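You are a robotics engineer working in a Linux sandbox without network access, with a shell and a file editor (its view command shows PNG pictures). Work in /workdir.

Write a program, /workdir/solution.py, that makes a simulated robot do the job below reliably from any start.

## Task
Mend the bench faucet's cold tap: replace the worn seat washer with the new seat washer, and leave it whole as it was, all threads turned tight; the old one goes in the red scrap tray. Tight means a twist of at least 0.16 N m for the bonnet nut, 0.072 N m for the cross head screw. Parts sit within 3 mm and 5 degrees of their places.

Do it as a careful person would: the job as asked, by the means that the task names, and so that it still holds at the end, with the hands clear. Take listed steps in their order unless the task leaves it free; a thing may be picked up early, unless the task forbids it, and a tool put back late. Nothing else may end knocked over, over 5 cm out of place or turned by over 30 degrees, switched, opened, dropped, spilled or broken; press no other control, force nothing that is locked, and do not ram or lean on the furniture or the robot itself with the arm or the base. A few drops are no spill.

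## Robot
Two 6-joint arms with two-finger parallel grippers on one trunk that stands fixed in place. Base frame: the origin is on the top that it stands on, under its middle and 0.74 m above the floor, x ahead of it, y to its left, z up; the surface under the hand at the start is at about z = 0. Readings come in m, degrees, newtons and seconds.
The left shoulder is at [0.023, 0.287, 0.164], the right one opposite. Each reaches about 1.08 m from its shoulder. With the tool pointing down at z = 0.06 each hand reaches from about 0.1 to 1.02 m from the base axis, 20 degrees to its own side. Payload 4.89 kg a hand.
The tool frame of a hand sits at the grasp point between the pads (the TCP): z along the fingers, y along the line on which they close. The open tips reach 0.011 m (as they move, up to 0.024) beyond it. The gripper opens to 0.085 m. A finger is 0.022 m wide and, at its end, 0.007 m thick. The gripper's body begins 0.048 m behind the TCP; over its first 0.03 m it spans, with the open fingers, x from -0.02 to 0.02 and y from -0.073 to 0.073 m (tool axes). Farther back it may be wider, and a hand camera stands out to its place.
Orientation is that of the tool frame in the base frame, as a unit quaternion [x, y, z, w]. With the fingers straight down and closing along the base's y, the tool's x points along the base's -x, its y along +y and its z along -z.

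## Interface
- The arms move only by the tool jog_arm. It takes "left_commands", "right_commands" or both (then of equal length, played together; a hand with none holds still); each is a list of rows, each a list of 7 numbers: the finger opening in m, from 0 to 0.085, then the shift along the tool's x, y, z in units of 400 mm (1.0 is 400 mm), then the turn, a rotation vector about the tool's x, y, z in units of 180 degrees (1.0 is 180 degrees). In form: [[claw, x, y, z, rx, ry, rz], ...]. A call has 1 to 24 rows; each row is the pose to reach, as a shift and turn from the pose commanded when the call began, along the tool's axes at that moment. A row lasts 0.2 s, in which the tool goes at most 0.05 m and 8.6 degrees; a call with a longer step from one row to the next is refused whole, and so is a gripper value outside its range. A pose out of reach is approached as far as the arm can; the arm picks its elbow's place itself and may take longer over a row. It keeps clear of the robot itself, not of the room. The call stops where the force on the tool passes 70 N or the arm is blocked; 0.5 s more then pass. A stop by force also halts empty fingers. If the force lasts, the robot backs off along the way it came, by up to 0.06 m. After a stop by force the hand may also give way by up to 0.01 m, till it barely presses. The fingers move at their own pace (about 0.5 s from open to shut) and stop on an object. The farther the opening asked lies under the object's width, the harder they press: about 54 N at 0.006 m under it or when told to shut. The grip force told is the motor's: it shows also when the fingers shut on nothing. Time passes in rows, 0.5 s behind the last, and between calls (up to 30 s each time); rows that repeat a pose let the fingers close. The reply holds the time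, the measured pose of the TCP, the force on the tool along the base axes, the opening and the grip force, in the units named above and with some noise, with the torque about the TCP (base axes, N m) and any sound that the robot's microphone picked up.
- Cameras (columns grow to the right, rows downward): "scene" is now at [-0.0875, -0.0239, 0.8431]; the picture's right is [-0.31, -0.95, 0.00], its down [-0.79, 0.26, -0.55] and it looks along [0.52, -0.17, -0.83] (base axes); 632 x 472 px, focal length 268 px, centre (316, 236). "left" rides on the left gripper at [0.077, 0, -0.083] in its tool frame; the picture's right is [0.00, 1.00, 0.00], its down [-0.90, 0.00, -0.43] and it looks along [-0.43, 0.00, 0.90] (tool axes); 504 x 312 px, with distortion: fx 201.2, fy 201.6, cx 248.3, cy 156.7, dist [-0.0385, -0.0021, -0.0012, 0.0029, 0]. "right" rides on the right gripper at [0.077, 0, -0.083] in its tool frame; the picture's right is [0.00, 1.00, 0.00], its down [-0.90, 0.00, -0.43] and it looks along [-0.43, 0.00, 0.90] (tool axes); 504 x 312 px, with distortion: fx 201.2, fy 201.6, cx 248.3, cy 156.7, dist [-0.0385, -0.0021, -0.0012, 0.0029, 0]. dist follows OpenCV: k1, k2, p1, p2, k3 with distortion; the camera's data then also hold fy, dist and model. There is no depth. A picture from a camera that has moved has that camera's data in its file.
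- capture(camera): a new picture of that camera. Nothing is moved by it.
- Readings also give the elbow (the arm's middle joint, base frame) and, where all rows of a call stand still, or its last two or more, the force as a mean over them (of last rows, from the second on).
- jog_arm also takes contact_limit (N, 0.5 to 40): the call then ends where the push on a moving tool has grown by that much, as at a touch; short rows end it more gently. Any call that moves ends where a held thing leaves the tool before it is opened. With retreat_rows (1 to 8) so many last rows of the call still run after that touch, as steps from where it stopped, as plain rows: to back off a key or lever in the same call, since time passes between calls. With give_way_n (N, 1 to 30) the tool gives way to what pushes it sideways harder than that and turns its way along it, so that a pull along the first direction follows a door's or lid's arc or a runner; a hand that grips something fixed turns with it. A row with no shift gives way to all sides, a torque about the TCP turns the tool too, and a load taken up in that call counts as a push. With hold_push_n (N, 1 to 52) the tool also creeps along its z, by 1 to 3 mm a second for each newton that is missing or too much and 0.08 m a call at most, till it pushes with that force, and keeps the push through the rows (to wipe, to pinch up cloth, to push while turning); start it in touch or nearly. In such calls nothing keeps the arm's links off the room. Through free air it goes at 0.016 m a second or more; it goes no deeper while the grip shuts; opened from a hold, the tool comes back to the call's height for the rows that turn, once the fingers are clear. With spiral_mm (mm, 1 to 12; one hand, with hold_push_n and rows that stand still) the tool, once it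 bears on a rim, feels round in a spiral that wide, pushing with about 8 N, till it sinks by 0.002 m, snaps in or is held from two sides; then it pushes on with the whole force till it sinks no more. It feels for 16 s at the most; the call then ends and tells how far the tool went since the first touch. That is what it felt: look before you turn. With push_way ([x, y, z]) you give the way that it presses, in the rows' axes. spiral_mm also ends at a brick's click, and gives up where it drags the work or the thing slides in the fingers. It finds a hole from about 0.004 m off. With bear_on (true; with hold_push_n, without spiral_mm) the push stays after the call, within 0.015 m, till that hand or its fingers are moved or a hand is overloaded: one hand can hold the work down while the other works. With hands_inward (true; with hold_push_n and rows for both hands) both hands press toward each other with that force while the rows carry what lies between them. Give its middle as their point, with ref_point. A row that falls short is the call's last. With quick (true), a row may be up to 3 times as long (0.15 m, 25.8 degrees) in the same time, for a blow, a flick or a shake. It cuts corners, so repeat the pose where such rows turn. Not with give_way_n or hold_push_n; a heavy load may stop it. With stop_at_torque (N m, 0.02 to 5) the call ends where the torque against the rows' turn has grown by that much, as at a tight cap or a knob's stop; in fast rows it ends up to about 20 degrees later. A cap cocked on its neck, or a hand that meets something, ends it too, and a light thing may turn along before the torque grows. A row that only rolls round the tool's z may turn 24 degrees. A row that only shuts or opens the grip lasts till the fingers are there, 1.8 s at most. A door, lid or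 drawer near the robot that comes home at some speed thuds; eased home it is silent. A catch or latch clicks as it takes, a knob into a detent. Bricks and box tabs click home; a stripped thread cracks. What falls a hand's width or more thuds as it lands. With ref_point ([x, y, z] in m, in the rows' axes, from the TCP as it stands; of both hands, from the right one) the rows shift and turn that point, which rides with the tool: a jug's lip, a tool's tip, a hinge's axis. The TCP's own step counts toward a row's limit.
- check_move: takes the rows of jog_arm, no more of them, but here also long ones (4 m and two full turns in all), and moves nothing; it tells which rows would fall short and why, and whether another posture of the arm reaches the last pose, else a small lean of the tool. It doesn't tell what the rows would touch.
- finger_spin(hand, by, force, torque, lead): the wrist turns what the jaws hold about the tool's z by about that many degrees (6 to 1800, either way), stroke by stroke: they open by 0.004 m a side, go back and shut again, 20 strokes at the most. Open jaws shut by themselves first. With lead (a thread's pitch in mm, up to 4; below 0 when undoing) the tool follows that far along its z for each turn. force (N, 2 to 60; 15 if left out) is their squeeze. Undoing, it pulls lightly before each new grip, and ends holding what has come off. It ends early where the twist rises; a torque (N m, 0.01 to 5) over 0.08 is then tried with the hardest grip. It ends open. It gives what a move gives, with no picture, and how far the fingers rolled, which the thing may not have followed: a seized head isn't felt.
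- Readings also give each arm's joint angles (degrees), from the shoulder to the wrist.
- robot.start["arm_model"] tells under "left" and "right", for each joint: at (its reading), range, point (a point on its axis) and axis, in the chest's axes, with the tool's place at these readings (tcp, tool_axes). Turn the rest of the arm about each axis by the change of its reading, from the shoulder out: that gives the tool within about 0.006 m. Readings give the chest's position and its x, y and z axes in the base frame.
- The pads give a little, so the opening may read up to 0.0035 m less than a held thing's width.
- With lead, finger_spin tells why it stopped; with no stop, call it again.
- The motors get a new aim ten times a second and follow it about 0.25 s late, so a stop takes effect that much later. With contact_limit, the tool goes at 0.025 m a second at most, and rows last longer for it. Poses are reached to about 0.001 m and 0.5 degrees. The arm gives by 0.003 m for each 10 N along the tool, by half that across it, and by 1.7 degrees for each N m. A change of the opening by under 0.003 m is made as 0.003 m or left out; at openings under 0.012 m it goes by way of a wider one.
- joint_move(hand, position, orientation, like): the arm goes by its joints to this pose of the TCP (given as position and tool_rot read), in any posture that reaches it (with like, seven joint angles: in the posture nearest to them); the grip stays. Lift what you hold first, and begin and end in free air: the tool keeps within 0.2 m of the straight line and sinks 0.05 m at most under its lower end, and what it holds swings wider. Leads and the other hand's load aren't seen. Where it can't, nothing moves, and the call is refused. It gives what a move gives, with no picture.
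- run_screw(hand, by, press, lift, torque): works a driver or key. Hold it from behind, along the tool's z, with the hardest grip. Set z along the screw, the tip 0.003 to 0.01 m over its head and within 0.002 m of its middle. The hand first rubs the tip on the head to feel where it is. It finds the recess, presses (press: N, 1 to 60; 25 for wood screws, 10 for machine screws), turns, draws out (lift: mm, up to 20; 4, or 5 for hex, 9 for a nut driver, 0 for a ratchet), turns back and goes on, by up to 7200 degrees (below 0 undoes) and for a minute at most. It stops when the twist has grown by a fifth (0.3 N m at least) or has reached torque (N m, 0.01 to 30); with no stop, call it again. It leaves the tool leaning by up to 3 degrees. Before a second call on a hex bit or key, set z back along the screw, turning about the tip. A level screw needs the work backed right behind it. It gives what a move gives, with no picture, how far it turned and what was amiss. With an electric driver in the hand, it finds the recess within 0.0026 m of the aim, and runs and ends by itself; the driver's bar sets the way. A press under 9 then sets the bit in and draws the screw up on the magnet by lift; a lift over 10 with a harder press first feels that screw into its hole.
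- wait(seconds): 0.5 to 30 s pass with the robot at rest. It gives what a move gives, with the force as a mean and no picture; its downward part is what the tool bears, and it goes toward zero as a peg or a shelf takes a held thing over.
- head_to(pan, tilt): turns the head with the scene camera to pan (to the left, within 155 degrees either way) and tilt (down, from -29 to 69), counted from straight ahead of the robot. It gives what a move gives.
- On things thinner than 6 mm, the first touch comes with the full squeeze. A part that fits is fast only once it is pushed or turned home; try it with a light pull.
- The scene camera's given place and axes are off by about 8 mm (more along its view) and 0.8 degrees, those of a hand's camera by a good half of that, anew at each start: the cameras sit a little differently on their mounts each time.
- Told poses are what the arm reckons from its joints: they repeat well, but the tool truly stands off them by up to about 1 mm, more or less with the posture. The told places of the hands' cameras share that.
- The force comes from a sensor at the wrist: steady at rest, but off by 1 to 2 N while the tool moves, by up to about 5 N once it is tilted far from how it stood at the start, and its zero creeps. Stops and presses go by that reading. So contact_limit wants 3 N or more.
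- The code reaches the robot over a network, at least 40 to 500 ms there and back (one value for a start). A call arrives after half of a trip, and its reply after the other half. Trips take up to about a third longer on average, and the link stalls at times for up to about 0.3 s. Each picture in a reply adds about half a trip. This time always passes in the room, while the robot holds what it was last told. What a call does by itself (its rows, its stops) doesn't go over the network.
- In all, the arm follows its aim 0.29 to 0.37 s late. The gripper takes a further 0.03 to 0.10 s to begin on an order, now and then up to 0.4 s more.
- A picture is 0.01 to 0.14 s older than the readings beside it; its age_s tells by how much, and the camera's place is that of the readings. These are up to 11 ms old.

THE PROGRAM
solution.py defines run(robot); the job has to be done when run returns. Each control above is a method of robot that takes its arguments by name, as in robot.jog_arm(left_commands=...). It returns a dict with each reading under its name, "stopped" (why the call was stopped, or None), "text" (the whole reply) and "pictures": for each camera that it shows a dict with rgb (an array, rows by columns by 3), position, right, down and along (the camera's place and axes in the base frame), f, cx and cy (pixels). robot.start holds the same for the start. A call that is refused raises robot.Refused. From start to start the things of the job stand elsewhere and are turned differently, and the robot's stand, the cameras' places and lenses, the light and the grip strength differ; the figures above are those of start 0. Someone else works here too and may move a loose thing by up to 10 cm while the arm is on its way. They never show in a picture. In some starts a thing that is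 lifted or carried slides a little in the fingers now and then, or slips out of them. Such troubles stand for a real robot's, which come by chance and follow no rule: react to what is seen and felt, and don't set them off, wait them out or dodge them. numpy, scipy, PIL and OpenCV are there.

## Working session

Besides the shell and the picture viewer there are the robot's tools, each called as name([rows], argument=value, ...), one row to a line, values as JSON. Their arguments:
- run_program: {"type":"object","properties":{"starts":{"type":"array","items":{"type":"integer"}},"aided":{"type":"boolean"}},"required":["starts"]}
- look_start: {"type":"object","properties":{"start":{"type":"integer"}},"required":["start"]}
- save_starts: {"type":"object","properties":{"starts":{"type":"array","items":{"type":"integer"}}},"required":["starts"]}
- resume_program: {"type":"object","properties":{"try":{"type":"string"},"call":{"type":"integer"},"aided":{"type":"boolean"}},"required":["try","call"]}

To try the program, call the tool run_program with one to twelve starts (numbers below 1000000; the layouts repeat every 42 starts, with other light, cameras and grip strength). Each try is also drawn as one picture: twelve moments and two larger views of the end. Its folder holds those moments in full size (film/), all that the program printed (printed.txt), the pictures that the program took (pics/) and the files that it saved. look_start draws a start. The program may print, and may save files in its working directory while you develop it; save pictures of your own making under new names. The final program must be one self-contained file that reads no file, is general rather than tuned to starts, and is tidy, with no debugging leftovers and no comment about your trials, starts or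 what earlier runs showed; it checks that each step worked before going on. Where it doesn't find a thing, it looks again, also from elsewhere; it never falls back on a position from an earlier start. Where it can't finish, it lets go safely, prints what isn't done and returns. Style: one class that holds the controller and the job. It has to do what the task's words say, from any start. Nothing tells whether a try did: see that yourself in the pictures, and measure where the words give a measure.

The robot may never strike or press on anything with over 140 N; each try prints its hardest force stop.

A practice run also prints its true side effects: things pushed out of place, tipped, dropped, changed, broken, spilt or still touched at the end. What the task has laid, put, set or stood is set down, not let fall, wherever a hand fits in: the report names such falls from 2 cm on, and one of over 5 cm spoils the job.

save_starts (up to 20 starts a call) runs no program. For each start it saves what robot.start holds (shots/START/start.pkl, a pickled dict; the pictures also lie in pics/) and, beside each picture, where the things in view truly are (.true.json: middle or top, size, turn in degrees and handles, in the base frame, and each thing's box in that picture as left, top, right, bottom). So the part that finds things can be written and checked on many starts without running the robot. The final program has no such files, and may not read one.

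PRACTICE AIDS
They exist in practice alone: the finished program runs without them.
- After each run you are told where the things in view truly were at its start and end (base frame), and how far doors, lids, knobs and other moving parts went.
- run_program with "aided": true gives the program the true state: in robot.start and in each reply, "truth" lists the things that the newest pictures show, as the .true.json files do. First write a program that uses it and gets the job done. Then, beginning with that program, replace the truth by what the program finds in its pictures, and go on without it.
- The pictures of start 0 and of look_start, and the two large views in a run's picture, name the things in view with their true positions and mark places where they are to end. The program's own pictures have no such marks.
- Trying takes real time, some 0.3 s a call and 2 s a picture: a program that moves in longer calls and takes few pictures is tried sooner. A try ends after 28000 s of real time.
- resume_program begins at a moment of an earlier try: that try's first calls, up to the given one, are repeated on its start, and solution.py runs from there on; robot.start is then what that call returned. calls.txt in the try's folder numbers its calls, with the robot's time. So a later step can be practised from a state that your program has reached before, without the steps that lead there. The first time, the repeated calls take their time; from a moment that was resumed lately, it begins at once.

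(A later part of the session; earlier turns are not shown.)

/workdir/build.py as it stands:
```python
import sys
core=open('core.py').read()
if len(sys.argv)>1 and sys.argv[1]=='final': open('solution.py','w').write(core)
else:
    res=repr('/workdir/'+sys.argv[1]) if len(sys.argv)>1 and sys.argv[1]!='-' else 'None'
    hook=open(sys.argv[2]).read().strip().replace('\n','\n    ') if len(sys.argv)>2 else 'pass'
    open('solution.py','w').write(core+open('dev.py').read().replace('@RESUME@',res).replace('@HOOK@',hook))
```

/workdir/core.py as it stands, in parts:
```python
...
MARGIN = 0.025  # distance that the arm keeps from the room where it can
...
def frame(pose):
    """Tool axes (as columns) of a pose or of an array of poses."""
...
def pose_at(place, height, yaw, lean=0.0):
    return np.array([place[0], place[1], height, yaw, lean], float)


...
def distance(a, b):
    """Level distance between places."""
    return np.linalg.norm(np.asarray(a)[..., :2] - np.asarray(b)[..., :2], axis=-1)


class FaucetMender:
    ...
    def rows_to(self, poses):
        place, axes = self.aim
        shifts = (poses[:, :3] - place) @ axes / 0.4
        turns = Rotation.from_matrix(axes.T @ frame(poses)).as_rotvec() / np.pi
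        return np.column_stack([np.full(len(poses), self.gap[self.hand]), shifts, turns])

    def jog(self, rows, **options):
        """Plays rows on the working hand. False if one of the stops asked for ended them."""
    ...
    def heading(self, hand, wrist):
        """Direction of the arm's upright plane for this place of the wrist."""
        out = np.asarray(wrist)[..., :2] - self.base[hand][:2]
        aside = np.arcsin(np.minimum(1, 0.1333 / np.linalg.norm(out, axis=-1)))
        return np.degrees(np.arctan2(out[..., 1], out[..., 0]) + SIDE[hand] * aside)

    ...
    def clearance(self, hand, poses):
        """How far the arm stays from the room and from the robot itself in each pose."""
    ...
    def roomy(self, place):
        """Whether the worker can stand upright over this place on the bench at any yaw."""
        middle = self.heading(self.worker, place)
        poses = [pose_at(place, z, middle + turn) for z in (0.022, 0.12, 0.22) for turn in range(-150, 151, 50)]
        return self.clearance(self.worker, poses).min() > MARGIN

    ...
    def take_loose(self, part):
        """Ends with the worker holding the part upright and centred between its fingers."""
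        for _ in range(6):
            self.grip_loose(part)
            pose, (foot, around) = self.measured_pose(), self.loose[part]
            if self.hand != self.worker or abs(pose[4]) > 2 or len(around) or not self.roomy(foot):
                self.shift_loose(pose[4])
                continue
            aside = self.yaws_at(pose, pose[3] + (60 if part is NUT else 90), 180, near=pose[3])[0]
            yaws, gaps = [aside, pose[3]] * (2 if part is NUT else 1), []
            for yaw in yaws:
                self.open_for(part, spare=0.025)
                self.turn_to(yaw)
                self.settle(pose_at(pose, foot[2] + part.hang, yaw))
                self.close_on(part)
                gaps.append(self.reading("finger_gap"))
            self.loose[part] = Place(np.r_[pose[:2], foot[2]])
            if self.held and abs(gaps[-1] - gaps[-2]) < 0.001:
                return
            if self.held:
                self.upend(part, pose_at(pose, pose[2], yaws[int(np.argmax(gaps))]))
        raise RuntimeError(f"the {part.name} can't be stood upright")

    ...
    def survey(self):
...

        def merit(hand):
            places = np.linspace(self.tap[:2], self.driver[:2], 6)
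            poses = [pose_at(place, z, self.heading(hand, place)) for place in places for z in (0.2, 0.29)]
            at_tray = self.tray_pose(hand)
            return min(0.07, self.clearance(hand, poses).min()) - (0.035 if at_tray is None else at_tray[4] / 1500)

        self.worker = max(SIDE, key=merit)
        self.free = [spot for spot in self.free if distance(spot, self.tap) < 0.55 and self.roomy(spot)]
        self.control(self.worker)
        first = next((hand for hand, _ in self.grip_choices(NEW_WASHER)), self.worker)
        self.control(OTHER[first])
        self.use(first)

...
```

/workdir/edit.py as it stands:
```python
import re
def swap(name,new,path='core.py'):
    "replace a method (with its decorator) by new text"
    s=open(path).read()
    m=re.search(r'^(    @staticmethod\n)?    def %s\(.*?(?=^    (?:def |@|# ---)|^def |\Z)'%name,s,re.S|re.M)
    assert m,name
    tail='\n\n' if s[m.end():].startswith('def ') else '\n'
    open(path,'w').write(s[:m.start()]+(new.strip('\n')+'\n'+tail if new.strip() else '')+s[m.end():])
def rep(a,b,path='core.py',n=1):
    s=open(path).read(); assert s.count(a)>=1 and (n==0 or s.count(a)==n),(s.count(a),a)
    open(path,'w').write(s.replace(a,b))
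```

```bash
cd /workdir && python - <<'E'
from edit import *
rep('''        turns = Rotation.from_matrix(axes.T @ frame(poses)).as_rotvec() / np.pi
''','''        turns = Rotation.from_matrix(axes.T @ frame(poses)).as_rotvec() / np.pi
        long_way = abs(poses[:, 3] - self.pose[3]) > 180
        turns[long_way] *= 1 - 2 / np.linalg.norm(turns[long_way], axis=1, keepdims=True)
''')
swap('roomy','''
    def room_at(self, place):
        """The worker's least clearance upright over this place on the bench, at any yaw."""
        middle = self.heading(self.worker, place)
        poses = [pose_at(place, z, middle + turn) for z in (0.022, 0.12, 0.22) for turn in range(-150, 151, 50)]
        return self.clearance(self.worker, poses).min()
''')
rep('distance(spot, self.tap) < 0.55 and self.roomy(spot)]','distance(spot, self.tap) < 0.55 and self.room_at(spot) > MARGIN]')
rep('or not self.roomy(foot):','or self.room_at(foot) < 0.018:')
E
python build.py
```

```text
(no output)
```

run_program(starts=[0,7,11,15,21,27,29,30,32,35,43,47], aided=true)

```text
start 0: the program ran to its end; ended at 958 s after 591 calls; force stops 0; side effects: none; picture: runs/041_start0/film.png
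truly, at the start (base frame, m): bench faucet middle [0.255, 0.044, 0.077], turned -82.0 degrees; fluted cold handle middle [0.291, -0.002, 0.116], turned -82.0 degrees; blue button cap middle [0.291, -0.002, 0.144], turned -82.0 degrees; scrap top [0.316, -0.243, 0.004], turned -65.0 degrees; faucet leaflet middle [0.616, -0.011, 0.133], turned -86.0 degrees; short cross screwdriver middle [0.389, 0.34, 0.086], turned -87.0 degrees; red scrap tray middle [0.316, -0.243, 0.011], turned -65.0 degrees; faucet parts board middle [0.327, 0.357, 0.03], turned -87.0 degrees
truly, at the end (base frame, m): bench faucet middle [0.255, 0.044, 0.077], turned -82.0 degrees; fluted cold handle middle [0.415, 0.05, 0.024], turned -81.0 degrees; blue button cap middle [0.431, -0.03, 0.007], turned -82.0 degrees; bonnet nut middle [0.291, -0.002, 0.099], turned 77.0 degrees; cross head screw middle [0.416, 0.051, 0.042], turned 177.0 degrees; scrap top [0.316, -0.243, 0.004], turned -65.0 degrees; faucet leaflet middle [0.616, -0.011, 0.133], turned -86.0 degrees; short cross screwdriver middle [0.391, 0.338, 0.086], turned -90.0 degrees; red scrap tray middle [0.316, -0.243, 0.011], turned -65.0 degrees; faucet parts board middle [0.328, 0.356, 0.03], turned -87.0 degrees; red shop towel middle [0.323, -0.524, 0.018], its own corners [[0.279, -0.515, 0.001], [0.243, -0.582, 0.015], [0.361, -0.673, 0.003], [0.341, -0.397, 0.001]], 33% lying open
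Stopped: the handle can't be stood upright. Not done: fit the handle; tighten the screw; fit the cap; clear the hand.

start 7: the program ran to its end; ended at 1018 s after 580 calls; force stops 0; side effects: none; picture: runs/041_start7/film.png
truly, at the start (base frame, m): bench faucet middle [0.289, -0.122, 0.077], turned -63.0 degrees; new seat washer middle [0.218, 0.09, 0.015], turned 100.0 degrees; fluted cold handle middle [0.338, -0.154, 0.116], turned -63.0 degrees; blue button cap middle [0.338, -0.154, 0.144], turned -63.0 degrees; scrap top [0.339, -0.388, 0.004], turned -73.0 degrees; red shop towel middle [0.323, -0.674, 0.018], its own corners [[0.279, -0.665, 0.001], [0.243, -0.732, 0.015], [0.362, -0.822, 0.003], [0.341, -0.547, 0.001]], 33% lying open; red scrap tray middle [0.339, -0.388, 0.011], turned -73.0 degrees; faucet leaflet middle [0.61, -0.012, 0.133], turned -85.0 degrees; short cross screwdriver middle [0.358, 0.215, 0.086], turned -81.0 degrees
truly, at the end (base frame, m): bench faucet middle [0.288, -0.123, 0.077], turned -64.0 degrees; new seat washer middle [0.337, -0.155, 0.096], turned 80.0 degrees; fluted cold handle middle [0.337, -0.155, 0.116], turned -63.0 degrees; blue button cap middle [0.337, -0.155, 0.144], turned -63.0 degrees; worn seat washer middle [0.338, -0.388, 0.01], turned -22.0 degrees; scrap top [0.339, -0.388, 0.004], turned -73.0 degrees; red scrap tray middle [0.339, -0.388, 0.011], turned -73.0 degrees
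The cold tap has its new washer and is whole again.

start 11: the program ran to its end; ended at 1121 s after 594 calls; force stops 0; side effects: none; picture: runs/041_start11/film.png
truly, at the start (base frame, m): bench faucet middle [0.205, -0.166, 0.077], turned -78.0 degrees; fluted cold handle middle [0.244, -0.21, 0.116], turned -78.0 degrees; blue button cap middle [0.244, -0.21, 0.144], turned -78.0 degrees; scrap top [0.244, -0.456, 0.004], turned -108.0 degrees; faucet leaflet middle [0.515, -0.215, 0.133], turned -90.0 degrees; short cross screwdriver middle [0.324, 0.135, 0.086], turned -90.0 degrees; red scrap tray middle [0.244, -0.456, 0.011], turned -108.0 degrees; red shop towel middle [0.223, -0.724, 0.018], its own corners [[0.179, -0.715, 0.001], [0.144, -0.782, 0.015], [0.262, -0.872, 0.003], [0.241, -0.597, 0.001]], 33% lying open
truly, at the end (base frame, m): bench faucet middle [0.204, -0.167, 0.077], turned -79.0 degrees; new seat washer middle [0.242, -0.211, 0.096], turned 103.0 degrees; fluted cold handle middle [0.242, -0.211, 0.116], turned -78.0 degrees; blue button cap middle [0.242, -0.211, 0.144], turned -78.0 degrees; worn seat washer middle [0.26, -0.461, 0.01], turned 168.0 degrees; scrap top [0.244, -0.456, 0.004], turned -108.0 degrees; faucet leaflet middle [0.515, -0.215, 0.133], turned -90.0 degrees
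The cold tap has its new washer and is whole again.

start 15: the program ran to its end; ended at 540 s after 312 calls; force stops 0; side effects: none; picture: runs/041_start15/film.png
truly, at the start (base frame, m): bench faucet middle [0.2, -0.015, 0.077], turned -83.0 degrees; fluted cold handle middle [0.235, -0.062, 0.116], turned -83.0 degrees; blue button cap middle [0.235, -0.062, 0.144], turned -83.0 degrees; scrap top [0.245, -0.288, 0.004], turned -114.0 degrees; faucet leaflet middle [0.581, -0.002, 0.133], turned -90.0 degrees; short cross screwdriver middle [0.361, 0.291, 0.086], turned -90.0 degrees; red shop towel middle [0.273, -0.574, 0.018], its own corners [[0.229, -0.565, 0.001], [0.193, -0.632, 0.015], [0.312, -0.722, 0.003], [0.291, -0.447, 0.001]], 33% lying open
truly, at the end (base frame, m): bench faucet middle [0.199, -0.015, 0.077], turned -83.0 degrees; new seat washer middle [0.368, -0.029, 0.006], turned -108.0 degrees; fluted cold handle middle [0.379, -0.109, 0.024], turned -83.0 degrees; blue button cap middle [0.121, -0.16, 0.007], turned -83.0 degrees; cold stem cartridge middle [0.37, 0.051, 0.021], turned -83.0 degrees; bonnet nut middle [0.331, -0.211, 0.013], turned 37.0 degrees; worn seat washer middle [0.261, -0.246, 0.01], turned -19.0 degrees; scrap top [0.248, -0.284, 0.004], turned -114.0 degrees; red scrap tray middle [0.248, -0.284, 0.011], turned -114.0 degrees; red shop towel middle [0.273, -0.574, 0.018], its own corners [[0.229, -0.565, 0.001], [0.193, -0.632, 0.015], [0.312, -0.722, 0.003], [0.291, -0.447, 0.001]], 33% lying open; faucet leaflet middle [0.581, -0.002, 0.133], turned -90.0 degrees
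   !! 310 stopped in row 3 (left hand): the arm was blocked (arm near the other arm); the commanded pose is now the measured one
Stopped: the left arm was stopped: stopped in row 3 (left hand): the arm was blocked (arm near the other arm); the commanded pose is now the measured one. Not done: fit the new washer; fit the cartridge; fit and tighten the bonnet nut; fit the handle; tighten the screw; fit the cap; clear the hand.
   !! 312 left hand out of reach, approached as far as the arm can: row 2 (row 2: the arm would meet the other arm; short by 0.006 m and 0.0 degrees)
Could not clear the hand: the left arm fell short of its aim

start 21: the program ran to its end; ended at 1032 s after 537 calls; force stops 0; side effects: none; picture: runs/041_start21/film.png
truly, at the start (base frame, m): bench faucet middle [0.26, 0.196, 0.077], turned -52.0 degrees; new seat washer middle [0.188, 0.442, 0.015], turned 172.0 degrees; fluted cold handle middle [0.314, 0.174, 0.116], turned -52.0 degrees; blue button cap middle [0.314, 0.174, 0.144], turned -52.0 degrees; scrap top [0.253, -0.083, 0.004], turned -120.0 degrees; faucet leaflet middle [0.576, 0.221, 0.133], turned -91.0 degrees; short cross screwdriver middle [0.363, 0.529, 0.086], turned -94.0 degrees; red scrap tray middle [0.253, -0.083, 0.011], turned -120.0 degrees
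truly, at the end (base frame, m): bench faucet middle [0.26, 0.196, 0.077], turned -52.0 degrees; fluted cold handle middle [0.314, 0.174, 0.116], turned -52.0 degrees; blue button cap middle [0.314, 0.174, 0.144], turned -52.0 degrees; bonnet nut middle [0.314, 0.174, 0.099], turned 100.0 degrees; worn seat washer middle [0.253, -0.083, 0.01], turned -54.0 degrees; scrap top [0.253, -0.083, 0.004], turned -120.0 degrees; faucet leaflet middle [0.576, 0.221, 0.133], turned -91.0 degrees; short cross screwdriver middle [0.363, 0.531, 0.086], turned -94.0 degrees
The cold tap has its new washer and is whole again.

start 27: the program ran to its end; ended at 995 s after 569 calls; force stops 0; side effects: none; picture: runs/041_start27/film.png
truly, at the start (base frame, m): bench faucet middle [0.243, -0.137, 0.077], turned -104.0 degrees; fluted cold handle middle [0.259, -0.193, 0.116], turned -104.0 degrees; blue button cap middle [0.259, -0.193, 0.144], turned -104.0 degrees; scrap top [0.299, -0.386, 0.004], turned -63.0 degrees; faucet leaflet middle [0.578, -0.2, 0.133], turned -89.0 degrees; short cross screwdriver middle [0.366, 0.13, 0.086], turned -89.0 degrees; red shop towel middle [0.273, -0.674, 0.018], its own corners [[0.229, -0.665, 0.001], [0.193, -0.732, 0.015], [0.312, -0.822, 0.003], [0.291, -0.547, 0.001]], 33% lying open; faucet parts board middle [0.304, 0.148, 0.03], turned -89.0 degrees; red scrap tray middle [0.299, -0.386, 0.011], turned -63.0 degrees
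truly, at the end (base frame, m): bench faucet middle [0.243, -0.137, 0.077], turned -104.0 degrees; new seat washer middle [0.259, -0.193, 0.096], turned -173.0 degrees; fluted cold handle middle [0.259, -0.193, 0.116], turned -104.0 degrees; blue button cap middle [0.259, -0.193, 0.144], turned -104.0 degrees; worn seat washer middle [0.316, -0.377, 0.01], turned 159.0 degrees; scrap top [0.299, -0.386, 0.004], turned -63.0 degrees; faucet leaflet middle [0.578, -0.2, 0.133], turned -89.0 degrees; red scrap tray middle [0.299, -0.386, 0.011], turned -63.0 degrees
The cold tap has its new washer and is whole again.

start 29: the program ran to its end; ended at 603 s after 276 calls; force stops 0; side effects: none; picture: runs/041_start29/film.png
truly, at the start (base frame, m): bench faucet middle [0.242, -0.075, 0.077], turned -64.0 degrees; fluted cold handle middle [0.291, -0.108, 0.116], turned -64.0 degrees; blue button cap middle [0.291, -0.108, 0.144], turned -64.0 degrees; scrap top [0.336, -0.357, 0.004], turned -74.0 degrees; faucet leaflet middle [0.614, -0.058, 0.133], turned -94.0 degrees; red shop towel middle [0.323, -0.624, 0.018], its own corners [[0.279, -0.615, 0.001], [0.243, -0.682, 0.015], [0.362, -0.772, 0.003], [0.341, -0.497, 0.001]], 33% lying open; short cross screwdriver middle [0.422, 0.288, 0.086], turned -91.0 degrees; red scrap tray middle [0.336, -0.357, 0.011], turned -74.0 degrees
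truly, at the end (base frame, m): bench faucet middle [0.242, -0.075, 0.077], turned -64.0 degrees; new seat washer middle [0.407, -0.045, 0.007], turned 92.0 degrees; fluted cold handle middle [0.131, -0.16, 0.024], turned -64.0 degrees; blue button cap middle [0.38, 0.03, 0.007], turned -81.0 degrees; cold stem cartridge middle [0.29, -0.108, 0.114], turned -64.0 degrees; bonnet nut middle [0.41, -0.23, 0.013], turned 56.0 degrees; scrap top [0.336, -0.357, 0.004], turned -74.0 degrees; red scrap tray middle [0.336, -0.357, 0.011], turned -74.0 degrees; faucet leaflet middle [0.614, -0.058, 0.133], turned -94.0 degrees; red shop towel middle [0.323, -0.624, 0.018], its own corners [[0.279, -0.615, 0.001], [0.243, -0.682, 0.015], [0.362, -0.772, 0.003], [0.341, -0.497, 0.001]], 33% lying open; short cross screwdriver middle [0.421, 0.289, 0.086], turned -90.0 degrees
Stopped: the cartridge doesn't come off. Not done: pull the cartridge; put the worn washer in the scrap tray; fit the new washer; fit the cartridge; fit and tighten the bonnet nut; fit the handle; tighten the screw; fit the cap; clear the hand.

start 30: the program ran to its end; ended at 163 s after 133 calls; force stops 0; side effects: none; picture: runs/041_start30/film.png
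truly, at the start (base frame, m): bench faucet middle [0.31, -0.191, 0.077], turned -91.0 degrees; fluted cold handle middle [0.339, -0.242, 0.116], turned -91.0 degrees; blue button cap middle [0.339, -0.242, 0.144], turned -91.0 degrees; scrap top [0.3, -0.419, 0.004], turned -106.0 degrees; short cross screwdriver middle [0.32, 0.122, 0.086], turned -88.0 degrees; faucet leaflet middle [0.573, -0.146, 0.133], turned -87.0 degrees
truly, at the end (base frame, m): bench faucet middle [0.31, -0.191, 0.077], turned -91.0 degrees; new seat washer middle [0.242, 0.069, 0.015], turned 50.0 degrees; fluted cold handle middle [0.339, -0.242, 0.116], turned -91.0 degrees; blue button cap middle [0.339, -0.242, 0.144], turned -91.0 degrees; scrap top [0.3, -0.419, 0.004], turned -106.0 degrees; short cross screwdriver middle [0.32, 0.121, 0.086], turned -88.0 degrees; faucet parts board middle [0.258, 0.139, 0.03], turned -88.0 degrees; faucet leaflet middle [0.573, -0.146, 0.133], turned -87.0 degrees
Stopped: the new washer can't be gripped. Not done: lay the new washer ready; find the cold tap's axis; take off the cap; undo the screw and take off the handle; take off the bonnet nut; pull the cartridge; put the worn washer in the scrap tray; fit the new washer; fit the cartridge; fit and tighten the bonnet nut; fit the handle; tighten the screw; fit the cap; clear the hand.

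start 32: the program ran to its end; ended at 990 s after 547 calls; force stops 0; side effects: none; picture: runs/041_start32/film.png
truly, at the start (base frame, m): bench faucet middle [0.278, 0.15, 0.077], turned -79.0 degrees; fluted cold handle middle [0.316, 0.106, 0.116], turned -79.0 degrees; blue button cap middle [0.316, 0.106, 0.144], turned -79.0 degrees; scrap top [0.323, -0.18, 0.004], turned -103.0 degrees; short cross screwdriver middle [0.395, 0.47, 0.086], turned -99.0 degrees; faucet leaflet middle [0.625, 0.14, 0.133], turned -90.0 degrees; red scrap tray middle [0.323, -0.18, 0.011], turned -103.0 degrees
truly, at the end (base frame, m): bench faucet middle [0.278, 0.15, 0.077], turned -79.0 degrees; fluted cold handle middle [0.316, 0.105, 0.116], turned -75.0 degrees; blue button cap middle [0.316, 0.105, 0.144], turned -79.0 degrees; bonnet nut middle [0.316, 0.106, 0.099], turned 91.0 degrees; scrap top [0.323, -0.18, 0.004], turned -103.0 degrees; short cross screwdriver middle [0.394, 0.468, 0.086], turned -99.0 degrees; faucet leaflet middle [0.625, 0.14, 0.133], turned -90.0 degrees
The cold tap has its new washer and is whole again.

start 35: the program ran to its end; ended at 61 s after 37 calls; force stops 0; side effects: bf washer is still touched; picture: runs/041_start35/film.png
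truly, at the start (base frame, m): bench faucet middle [0.265, 0.13, 0.077], turned -65.0 degrees; fluted cold handle middle [0.313, 0.096, 0.116], turned -65.0 degrees; blue button cap middle [0.313, 0.096, 0.144], turned -65.0 degrees; scrap top [0.303, -0.165, 0.004], turned -76.0 degrees; short cross screwdriver middle [0.419, 0.478, 0.086], turned -95.0 degrees; faucet leaflet middle [0.625, 0.14, 0.133], turned -90.0 degrees; faucet parts board middle [0.359, 0.503, 0.03], turned -95.0 degrees
truly, at the end (base frame, m): bench faucet middle [0.265, 0.13, 0.077], turned -65.0 degrees; new seat washer middle [0.18, 0.411, 0.017], turned -152.0 degrees; fluted cold handle middle [0.313, 0.096, 0.116], turned -65.0 degrees; blue button cap middle [0.313, 0.096, 0.144], turned -65.0 degrees; scrap top [0.303, -0.165, 0.004], turned -76.0 degrees; faucet parts board middle [0.359, 0.503, 0.03], turned -95.0 degrees
   !! 35 left hand out of reach, approached as far as the arm can: row 2 (row 2: the arm would meet the robot's body; short by 0.006 m and 0.0 degrees)
Stopped: the left arm fell short of its aim. Not done: lay the new washer ready; find the cold tap's axis; take off the cap; undo the screw and take off the handle; take off the bonnet nut; pull the cartridge; put the worn washer in the scrap tray; fit the new washer; fit the cartridge; fit and tighten the bonnet nut; fit the handle; tighten the screw; fit the cap; clear the hand.
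   !! 37 left hand out of reach, approached as far as the arm can: row 3 (row 3: the arm would meet the robot's body; short by 0.0 m and 7.0 degrees)
Could not clear the hand: the left arm fell short of its aim

start 43: the program ran to its end; ended at 1060 s after 537 calls; force stops 1, the hardest at 70 N; side effects: none; picture: runs/041_start43/film.png
truly, at the start (base frame, m): bench faucet middle [0.37, -0.067, 0.077], turned -77.0 degrees; fluted cold handle middle [0.409, -0.11, 0.116], turned -77.0 degrees; blue button cap middle [0.409, -0.11, 0.144], turned -77.0 degrees; scrap top [0.302, -0.315, 0.004], turned -117.0 degrees; faucet leaflet middle [0.617, -0.075, 0.133], turned -90.0 degrees; short cross screwdriver middle [0.4, 0.221, 0.086], turned -86.0 degrees; red shop towel middle [0.323, -0.624, 0.018], its own corners [[0.279, -0.615, 0.001], [0.243, -0.682, 0.015], [0.362, -0.772, 0.003], [0.341, -0.497, 0.001]], 33% lying open; red scrap tray middle [0.302, -0.315, 0.011], turned -117.0 degrees
truly, at the end (base frame, m): bench faucet middle [0.369, -0.067, 0.077], turned -77.0 degrees; new seat washer middle [0.409, -0.11, 0.096], turned -20.0 degrees; fluted cold handle middle [0.41, -0.11, 0.116], turned -77.0 degrees; blue button cap middle [0.41, -0.11, 0.144], turned -77.0 degrees; worn seat washer middle [0.301, -0.314, 0.01], turned -171.0 degrees; scrap top [0.302, -0.315, 0.004], turned -117.0 degrees; red scrap tray middle [0.302, -0.315, 0.011], turned -117.0 degrees
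   !! 227 stopped in row 9 (right hand): the force on the tool passed its limit at 70 N (the readings are from after the stop); the commanded pose is now the measured one
The cold tap has its new washer and is whole again.

start 47: the program ran to its end; ended at 1012 s after 559 calls; force stops 0; side effects: none; picture: runs/041_start47/film.png
truly, at the start (base frame, m): bench faucet middle [0.306, 0.067, 0.077], turned -137.0 degrees; fluted cold handle middle [0.289, 0.011, 0.116], turned -137.0 degrees; blue button cap middle [0.289, 0.011, 0.144], turned -137.0 degrees; scrap top [0.34, -0.205, 0.004], turned -120.0 degrees; short cross screwdriver middle [0.445, 0.379, 0.086], turned -98.0 degrees; faucet leaflet middle [0.614, -0.009, 0.133], turned -92.0 degrees; red scrap tray middle [0.34, -0.205, 0.011], turned -120.0 degrees
truly, at the end (base frame, m): bench faucet middle [0.305, 0.067, 0.077], turned -137.0 degrees; fluted cold handle middle [0.288, 0.012, 0.116], turned -137.0 degrees; blue button cap middle [0.289, 0.011, 0.144], turned -137.0 degrees; bonnet nut middle [0.288, 0.011, 0.099], turned 5.0 degrees; scrap top [0.34, -0.205, 0.004], turned -120.0 degrees; short cross screwdriver middle [0.445, 0.376, 0.086], turned -98.0 degrees; faucet parts board middle [0.387, 0.405, 0.03], turned -99.0 degrees; red shop towel middle [0.323, -0.524, 0.018], its own corners [[0.279, -0.515, 0.001], [0.243, -0.582, 0.015], [0.361, -0.673, 0.003], [0.341, -0.397, 0.001]], 33% lying open
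The cold tap has its new washer and is whole again.
```

```bash
cd /workdir; for k in 0 7 11 15 21 27 29 30 32 35 43 47; do echo "== $k"; grep -h "~find_part\|SLID\|~moved" runs/041_start$k/x_log.txt | cut -c4-135 | grep -v "new washer\|~moved.*\(screw\|handle\|cap\|nut\|cartridge\|washer\)" | head -14; done
```

```text
== 0
~held 96 new seat washer [-6.3  0.2 18.6] tilt 152 (SLID)
~find_part cartridge [ 0.2209 -0.1507  0.    ] n=1587 err -1.0 true [] tilt []
~find_part bonnet nut [ 0.3631 -0.1375  0.    ] n=2054 err 3.9 true [0.36, -0.14, 0.013] tilt 0
~find_part handle [ 0.2548 -0.1813  0.    ] n=2535 err 138.8 true [0.16, -0.08, 0.024] tilt 0
~find_part handle None true [0.16, -0.08, 0.024] tilt 0
~find_part handle None true [0.16, -0.08, 0.024] tilt 0
~find_part handle None true [0.16, -0.08, 0.024] tilt 0
~find_part handle [ 0.157  -0.0814  0.    ] n=0 err 3.3 true [0.16, -0.08, 0.024] tilt 0
~find_part handle [ 0.1652 -0.0797  0.    ] n=1551 err 5.2 true [0.16, -0.08, 0.024] tilt 0
~find_part handle [0.4204 0.0508 0.    ] n=1657 err 291.4 true [0.16, -0.08, 0.024] tilt 0
~find_part handle [0.4203 0.0493 0.    ] n=1647 err 290.6 true [0.16, -0.08, 0.024] tilt 0
~find_part handle [0.4197 0.0489 0.    ] n=1588 err 289.9 true [0.16, -0.08, 0.024] tilt 0
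~find_part handle [0.4197 0.0497 0.    ] n=1641 err 290.3 true [0.16, -0.08, 0.024] tilt 0
~find_part handle [0.4206 0.0502 0.    ] n=1683 err 291.3 true [0.16, -0.08, 0.024] tilt 0
== 7
~find_part cartridge [ 0.522  -0.2727  0.    ] n=1621 err 2.8 true [0.521, -0.27, 0.021] tilt 0
~find_part bonnet nut [0.3993 0.0413 0.    ] n=0 err 1.7 true [0.401, 0.041, 0.013] tilt 0
~find_part bonnet nut [0.3366 0.0649 0.    ] n=1558 err 2.5 true [0.338, 0.067, 0.013] tilt 0
~find_part bonnet nut None true [0.338, 0.067, 0.013] tilt 0
~find_part bonnet nut [0.3355 0.0657 0.    ] n=1640 err 2.8 true [0.338, 0.067, 0.013] tilt 0
~find_part bonnet nut [0.3404 0.0643 0.    ] n=1651 err 3.6 true [0.338, 0.067, 0.013] tilt 0
~find_part bonnet nut [0.4009 0.0382 0.    ] n=0 err 3.8 true [0.401, 0.042, 0.013] tilt 0
~find_part handle [ 0.4396 -0.2821  0.    ] n=1603 err 2.1 true [0.44, -0.28, 0.024] tilt 0
~find_part blue cap [ 0.4406 -0.0428  0.    ] n=0 err 1.9 true [0.44, -0.041, 0.007] tilt 0
== 11
~find_part cartridge [ 0.4097 -0.5087  0.    ] n=1944 err 0.4 true [0.41, -0.509, 0.021] tilt 0
~held 355 cold stem cartridge [-1.4 -0.1  6.5] tilt 5 (SLID)
~held 365 cold stem cartridge [-2.8  0.3  5.5] tilt 10 (SLID)
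~find_part bonnet nut [ 0.3284 -0.4968  0.    ] n=1681 err 2.7 true [0.33, -0.499, 0.013] tilt 0
~find_part handle [ 0.3465 -0.4197  0.    ] n=1536 err 2.5 true [0.349, -0.42, 0.024] tilt 0
~find_part blue cap [ 0.3384 -0.039   0.    ] n=0 err 1.9 true [0.34, -0.04, 0.007] tilt 0
== 15
~held 304 worn seat washer [ 0.2  0.4 22.3] tilt 24 (SLID)
~moved 307 red scrap tray [0.245, -0.289, 0.011] -> [0.248, -0.284, 0.011] yaw -114.0 -114.0 tilt 0
== 21
~find_part cartridge [ 0.3929 -0.0527  0.    ] n=2676 err 4.7 true [0.389, -0.05, 0.021] tilt 0
~find_part bonnet nut [ 0.1809 -0.0077  0.    ] n=1759 err 2.5 true [0.18, -0.01, 0.013] tilt 0
~find_part handle [0.3925 0.0272 0.    ] n=1931 err 3.7 true [0.39, 0.03, 0.024] tilt 0
~find_part blue cap [0.2214 0.0582 0.    ] n=0 err 2.3 true [0.22, 0.06, 0.007] tilt 0
== 27
~find_part cartridge [ 0.4011 -0.458   0.    ] n=1723 err 1.5 true [0.4, -0.459, 0.021] tilt 0
~find_part bonnet nut [ 0.4004 -0.3777  0.    ] n=1868 err 2.3 true [0.4, -0.38, 0.013] tilt 0
~find_part handle [ 0.3683 -0.3109  0.    ] n=1537 err 1.9 true [0.37, -0.31, 0.024] tilt 0
~find_part blue cap [ 0.3903 -0.23    0.    ] n=0 err 0.3 true [0.39, -0.23, 0.007] tilt 0
~held 547 blue button cap [ 0.2 -0.1 22.1] tilt 6 (SLID)
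~held 557 blue button cap [ 0.   0.1 21.4] tilt 0 (SLID)
== 29
~held 127 short cross screwdriver [ 2.1  0.2 41.2] tilt 1 (SLID)
~held 142 short cross screwdriver [ 2.4  0.3 43.8] tilt 1 (SLID)
== 30
== 32
~held 40 new seat washer [-7.3 -0.4 22.4] tilt 35 (SLID)
~held 41 new seat washer [-7.5 -0.5 21.5] tilt 0 (SLID)
~held 145 short cross screwdriver [ 1.8  0.2 40.5] tilt 1 (SLID)
~held 150 short cross screwdriver [ 1.2 -0.4 43.3] tilt 0 (SLID)
~find_part cartridge [ 0.4218 -0.023   0.    ] n=48 err 3.1 true [0.421, -0.02, 0.021] tilt 0
~find_part bonnet nut [ 0.3222 -0.0482  0.    ] n=971 err 2.2 true [0.321, -0.05, 0.013] tilt 0
~find_part handle [0.2017 0.0057 0.    ] n=2148 err 5.6 true [0.2, 0.011, 0.024] tilt 0
~held 505 short cross screwdriver [ 0.5  0.2 41.9] tilt 0 (SLID)
~find_part blue cap [0.4501 0.1367 0.    ] n=0 err 3.4 true [0.451, 0.14, 0.007] tilt 0
== 35
~held 37 new seat washer [-7.4  0.4 22.6] tilt 165 (SLID)
== 43
~held 99 short cross screwdriver [ 0.9 -0.6 41.3] tilt 1 (SLID)
~held 139 short cross screwdriver [ 1.   1.  42.5] tilt 1 (SLID)
~find_part cartridge [ 0.2094 -0.1889  0.    ] n=1892 err 1.3 true [0.21, -0.19, 0.021] tilt 0
~find_part bonnet nut [ 0.2081 -0.1081  0.    ] n=0 err 2.6 true [0.21, -0.11, 0.013] tilt 0
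~find_part handle [ 0.4495 -0.2588  0.    ] n=1507 err 1.3 true [0.45, -0.26, 0.024] tilt 0
~held 427 short cross screwdriver [ 2.1  0.1 40.8] tilt 3 (SLID)
~held 496 short cross screwdriver [ 2.  -0.5 43.6] tilt 3 (SLID)
~find_part blue cap [ 0.2787 -0.1596  0.    ] n=0 err 1.9 true [0.28, -0.161, 0.007] tilt 0
== 47
~find_part cartridge [0.1812 0.1801 0.    ] n=0 err 2.5 true [0.179, 0.179, 0.021] tilt 0
~find_part bonnet nut [ 0.2111 -0.1483  0.    ] n=0 err 2.0 true [0.21, -0.15, 0.013] tilt 0
~find_part handle [ 0.1544 -0.0783  0.    ] n=1647 err 3.8 true [0.151, -0.08, 0.024] tilt 0
~find_part blue cap [ 0.401  -0.0799  0.    ] n=0 err 1.0 true [0.4, -0.08, 0.007] tilt 0
```

```bash
cd /workdir && echo 29; tail -14 runs/041_start29/x_log.txt | cut -c1-140; echo 43; grep -n -B7 -A6 '!! 227' runs/041_start43/x_log.txt | cut -c1-150; echo 35; tail -16 runs/041_start35/x_log.txt | cut -c1-150; echo 15; tail -32 runs/041_start15/x_log.txt | cut -c1-150
```

```text
29
263  569.0 l   410.1  -229.9  209.3   26.1   0.0 F  -0.5   0.0  -0.4 Tz -0.01 g 43.2  0N move<travel<hover_over_tap<grip_at_tap<take_off  
264  572.7 l   290.2  -107.5  209.7  -63.9   0.1 F   0.2  -0.8   0.0 Tz  0.01 g 43.2  0N move<travel<hover_over_tap<grip_at_tap<take_off  
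265  574.8 l   290.3  -107.6  209.6  -63.9   0.1 F   0.4  -0.4   0.2 Tz  0.01 g 36.0  0N set_fingers<open_for<grip_at_tap<take_off  
266  576.3 l   290.3  -107.5  183.0  -63.9  -0.1 F   0.0  -0.1  -0.1 Tz  0.01 g 36.0  0N move<settle<grip_at_tap<take_off  
267  581.0 l   290.4  -107.7  120.9  -63.9  -0.1 F  -0.2   0.3  -0.1 Tz  0.02 g 36.0  0N feel<grip_at_tap<take_off  
268  582.4 l   290.4  -107.7  120.9  -63.9  -0.1 F  -0.3   0.0   0.1 Tz  0.02 g 36.0  0N move<settle<grip_at_tap<take_off  
269  584.6 l   290.6  -107.6  121.1  -63.9  -0.1 F   0.9   0.3   0.5 Tz  0.01 g 20.3 41N set_fingers<close_on<grip_at_tap<take_off  
270  588.1 l   290.4  -107.5  121.5  -63.9  -0.1 F   3.2  -4.2 -24.9 Tz  0.01 g 20.3 42N pull_free<take_off  
271  590.1 l   290.5  -107.7  121.1  -63.9  -0.1 F  -0.4   0.5  -0.3 Tz  0.01 g 20.3 42N relax<pull_free<take_off  
272  592.0 l   290.5  -107.7  121.1  -63.9  -0.1 F   0.6  -0.9  -9.2 Tz  0.02 g 20.3 42N pull_free<let_go_safely  
273  593.5 l   290.5  -107.7  121.1  -63.9  -0.1 F  -0.1   0.5  -0.4 Tz  0.01 g 20.3 42N relax<pull_free<let_go_safely  
274  595.6 l   290.5  -107.7  121.1  -63.9  -0.1 F   0.1  -0.2  -0.2 Tz  0.01 g 32.4  0N set_fingers<let_go_safely  
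275  599.1 l   290.6  -107.6  167.2  -63.9  -0.1 F   0.0   0.0  -1.0 Tz -0.01 g 32.4  0N feel<let_go_safely  
276  602.5 l   290.5  -107.6  209.7  -63.9  -0.1 F  -0.4   0.0  -0.4 Tz  0.00 g 32.4  0N feel<let_go_safely  
43
217-219  436.2 r   409.2  -109.5  123.2  132.9  -0.1 F   0.2   0.2   0.6 Tz  0.00 g 28.1 51N roll<take_off_nut  
218-220  438.1 r   409.3  -109.5  126.7  132.9  -0.1 F   0.5  -0.2  -0.7 Tz  0.00 g 28.1 51N pull_free<take_off_nut  
219-221  442.3 r   408.8  -109.8  187.4  132.9  -0.1 F   0.9   0.3  -0.6 Tz -0.01 g 28.1 51N feel<pull_free<take_off_nut  
220-224  444.1 r   408.9  -110.0  217.5  132.9  -0.1 F  -0.4   0.5  -0.6 Tz  0.00 g 28.1 51N move<travel<set_down<park<take_off_nut  
221-225  446.2 r   209.6  -110.4  217.6  132.8  -0.1 F   0.7  -0.3  -0.4 Tz  0.00 g 28.1 50N move<travel<set_down<park<take_off_nut  
222-226  448.3 r   210.3  -110.2   58.0  132.9  -0.1 F   0.0   0.0   0.9 Tz  0.01 g 28.1 51N move<travel<set_down<park<take_off_nut  
223-227  450.8 r   210.3  -110.0   31.6  132.9  -0.1 F -28.8 -24.8 114.4 Tz -0.06 g 28.1 51N feel<set_down<park<take_off_nut  STOP
224:   !! 227 stopped in row 9 (right hand): the force on the tool passed its limit at 70 N (the readings are from after the stop); the commanded pose
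225-228  452.7 r   210.5  -109.9   31.6  132.9  -0.1 F   0.7   0.7   0.7 Tz  0.01 g 43.2  0N set_fingers<open_for<set_down<park<take_off_nut  
226-229  454.6 r   210.0  -110.2   81.4  132.9  -0.1 F   0.2   0.1  -0.3 Tz -0.01 g 43.2  0N move<set_down<park<take_off_nut  
227-== call 229 t 455 done: take off the bonnet nut worker right tap-true [nan nan]
228-231  456.7 r   209.5  -110.6  209.5  132.9  -0.1 F  -0.2   0.2   1.0 Tz -0.02 g 43.2  0N move<travel<hover_over_tap<grip_at_tap<take_off  
229-232  458.8 r   409.7  -110.2  210.0  102.8  -0.0 F  -0.2   0.3   0.2 Tz  0.01 g 43.2  0N move<travel<hover_over_tap<grip_at_tap<take_off  
230-233  460.7 r   409.5  -110.2  210.0  102.8  -0.0 F   0.0   0.3   0.4 Tz  0.00 g 36.0  0N set_fingers<open_for<grip_at_tap<take_off  
35
== call 24 t 39 done: survey the bench worker left tap-true [-1.9 -0.2]
 27   44.9 l   220.4   394.3  209.4  -10.2  45.0 F   1.6  -1.2   0.7 Tz -0.07 g 85.1  0N move<travel<grip_loose<take_loose<lay_washer_ready  
 28   47.0 l   220.0   394.5   69.1   -9.9  44.8 F   1.3  -0.7   1.1 Tz -0.02 g 85.1  0N move<travel<grip_loose<take_loose<lay_washer_ready  
 29 capture snap<grip_loose<take_loose<lay_washer_ready
   ~find_part new washer [0.1742 0.4111 0.    ] n=1515 err 0.2 true [0.174, 0.411, 0.006] tilt 180
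 31   50.3 l   220.0   394.5   69.1   -9.9  44.8 F   1.1  -0.8   0.8 Tz -0.04 g 29.6  0N set_fingers<open_for<grip_loose<take_loose<lay_washer_ready  
 32   51.9 l   184.6   409.4   49.8   -9.9  44.8 F   2.4  -0.7   0.9 Tz -0.01 g 29.6  0N move<settle<grip_loose<take_loose<lay_washer_ready  
 33   54.3 l   184.7   409.6   26.5   -9.9  44.8 F   1.7  -0.5   1.9 Tz  0.00 g 29.6  0N feel<grip_loose<take_loose<lay_washer_ready  
 34   56.3 l   184.7   409.6   26.5   -9.9  44.8 F   1.8  -0.7   1.7 Tz -0.02 g 11.5 24N set_fingers<close_on<grip_loose<take_loose<lay_washer_ready  
 35   57.7 l   184.5   409.3   40.6   -9.9  44.8 F   0.9  -0.4   0.5 Tz -0.01 g 11.5 24N move<shift_loose<take_loose<lay_washer_ready  
   !! 35 left hand out of reach, approached as far as the arm can: row 2 (row 2: the arm would meet the robot's body; short by 0.006 m and 0.0 degrees
   ~held 35 new seat washer [-7.  -0.1 22.1] tilt 179 
 36   59.5 l   184.8   409.3   41.5   -9.9  44.8 F   1.3  -0.8   0.3 Tz -0.04 g 11.5 24N pull_free<let_go_safely  
 37   61.1 l   184.5   409.6   40.3   -9.9  29.5 F   0.9  -0.9  -0.1 Tz -0.05 g 11.5 24N relax<pull_free<let_go_safely  
   !! 37 left hand out of reach, approached as far as the arm can: row 3 (row 3: the arm would meet the robot's body; short by 0.0 m and 7.0 degrees)
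   ~held 37 new seat washer [-7.4  0.4 22.6] tilt 165 (SLID)
15
282  492.8 l   370.2    50.2   27.4  -82.5  -0.2 F  -0.9  -0.9   1.2 Tz  0.01 g 20.3 45N feel<set_down<park<take_off  STOP
283  494.7 l   370.2    50.3   27.4  -82.5  -0.2 F  -1.1  -0.6   0.4 Tz  0.01 g 36.4  0N set_fingers<open_for<set_down<park<take_off  
284  496.4 l   370.2    50.4   77.5  -82.5  -0.2 F  -0.9  -0.8  -0.1 Tz  0.01 g 36.4  0N move<set_down<park<take_off  
== call 284 t 496 done: pull the cartridge 
286  498.4 l   369.7    50.5  209.4  -82.5  -0.2 F  -0.9  -1.1  -0.1 Tz  0.00 g 36.4  0N move<travel<hover_over_tap<grip_at_tap<scrap_worn_washer  
287  500.3 l   234.4   -62.6  209.3  -82.5  -0.1 F  -0.3  -0.8   0.5 Tz  0.02 g 36.4  0N move<travel<hover_over_tap<grip_at_tap<scrap_worn_washer  
288  502.1 l   234.5   -62.6  209.3  -82.5  -0.1 F  -0.3  -0.9   0.6 Tz  0.02 g 29.2  0N set_fingers<open_for<grip_at_tap<scrap_worn_washer  
289  503.3 l   234.5   -62.6  182.8  -82.5  -0.1 F  -1.2  -1.1   0.7 Tz  0.03 g 29.2  0N move<settle<grip_at_tap<scrap_worn_washer  
290  507.6 l   234.7   -62.3  117.5  -82.5  -0.1 F  -1.0  -0.9   0.6 Tz  0.02 g 29.2  0N feel<grip_at_tap<scrap_worn_washer  
291  508.8 l   234.7   -62.3  117.5  -82.5  -0.1 F  -1.1  -0.9   0.8 Tz  0.01 g 29.2  0N move<settle<grip_at_tap<scrap_worn_washer  
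292  510.5 l   234.7   -62.3  117.4  -83.0  -0.1 F  -1.1  -1.1   0.8 Tz  0.02 g 11.5 28N set_fingers<close_on<grip_at_tap<scrap_worn_washer  
293  512.6 l   234.8   -62.0  122.8  -83.0  -0.1 F  -0.6  -1.5  -0.1 Tz -0.01 g 11.5 28N pull_free<scrap_worn_washer  
294  516.5 l   235.3   -62.3  182.8  -83.0  -0.1 F  -1.0  -1.1  -0.3 Tz  0.00 g 11.5 28N feel<pull_free<scrap_worn_washer  
296  517.9 l   235.0   -62.1  212.7  -83.0  -0.1 F  -0.9  -1.2   0.0 Tz -0.01 g 11.5 27N move<travel<scrap_worn_washer  
297  520.6 l   289.4  -276.0  213.9  -21.8  24.0 F  -0.9  -0.7  -0.5 Tz -0.09 g 11.5 27N move<travel<scrap_worn_washer  
298 capture snap<scrap_worn_washer
301  524.7 l   340.0   249.0  400.2    0.1  12.2 F  -0.8  -0.8  -0.3 Tz -0.03 g 11.5 27N move<travel<search<scrap_worn_washer  
   ~held 301 worn seat washer [ 0.4  1.  21.8] tilt 12 
302 capture snap<search<scrap_worn_washer
304  528.8 l   270.4  -254.8  213.3  -22.4  23.9 F  -0.9  -0.2  -0.4 Tz -0.04 g 11.5 28N move<travel<set_down<scrap_worn_washer  
   ~held 304 worn seat washer [ 0.2  0.4 22.3] tilt 24 (SLID)
305  530.5 l   270.5  -254.6   59.6  -22.4  24.1 F  -1.0  -0.7  -0.1 Tz -0.06 g 11.5 27N move<travel<set_down<scrap_worn_washer  
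306  533.0 l   270.2  -254.7   31.6  -22.4  24.1 F  -0.6  -1.0   0.6 Tz -0.07 g 11.5 28N feel<set_down<scrap_worn_washer  STOP
307  534.8 l   270.2  -254.7   31.5  -22.4  24.1 F  -0.7  -1.2  -0.2 Tz -0.07 g 28.8  0N set_fingers<open_for<set_down<scrap_worn_washer  
   ~moved 307 red scrap tray [0.245, -0.289, 0.011] -> [0.248, -0.284, 0.011] yaw -114.0 -114.0 tilt 0
308  536.5 l   270.3  -254.7   81.5  -22.4  24.1 F  -0.6  -1.1  -0.5 Tz -0.10 g 28.8  0N move<set_down<scrap_worn_washer  
== call 308 t 536 done: put the worn washer in the scrap tray 
310  537.7 l   271.5  -254.4   96.3  -21.9  24.4 F   2.9   0.4   1.2 Tz  0.15 g 85.1  0N move<travel<pick_up<refit  STOP
   !! 310 stopped in row 3 (left hand): the arm was blocked (arm near the other arm); the commanded pose is now the measured one
311  539.2 l   271.4  -254.5   95.9  -22.0  24.3 F   3.0   0.4   1.2 Tz  0.17 g 85.1  0N set_fingers<let_go_safely  
312  540.4 l   271.4  -254.2   96.8  -21.9  24.4 F   2.9  -0.5  -2.4 Tz  0.15 g 85.1  0N feel<let_go_safely  
   !! 312 left hand out of reach, approached as far as the arm can: row 2 (row 2: the arm would meet the other arm; short by 0.006 m and 0.0 degrees)
```

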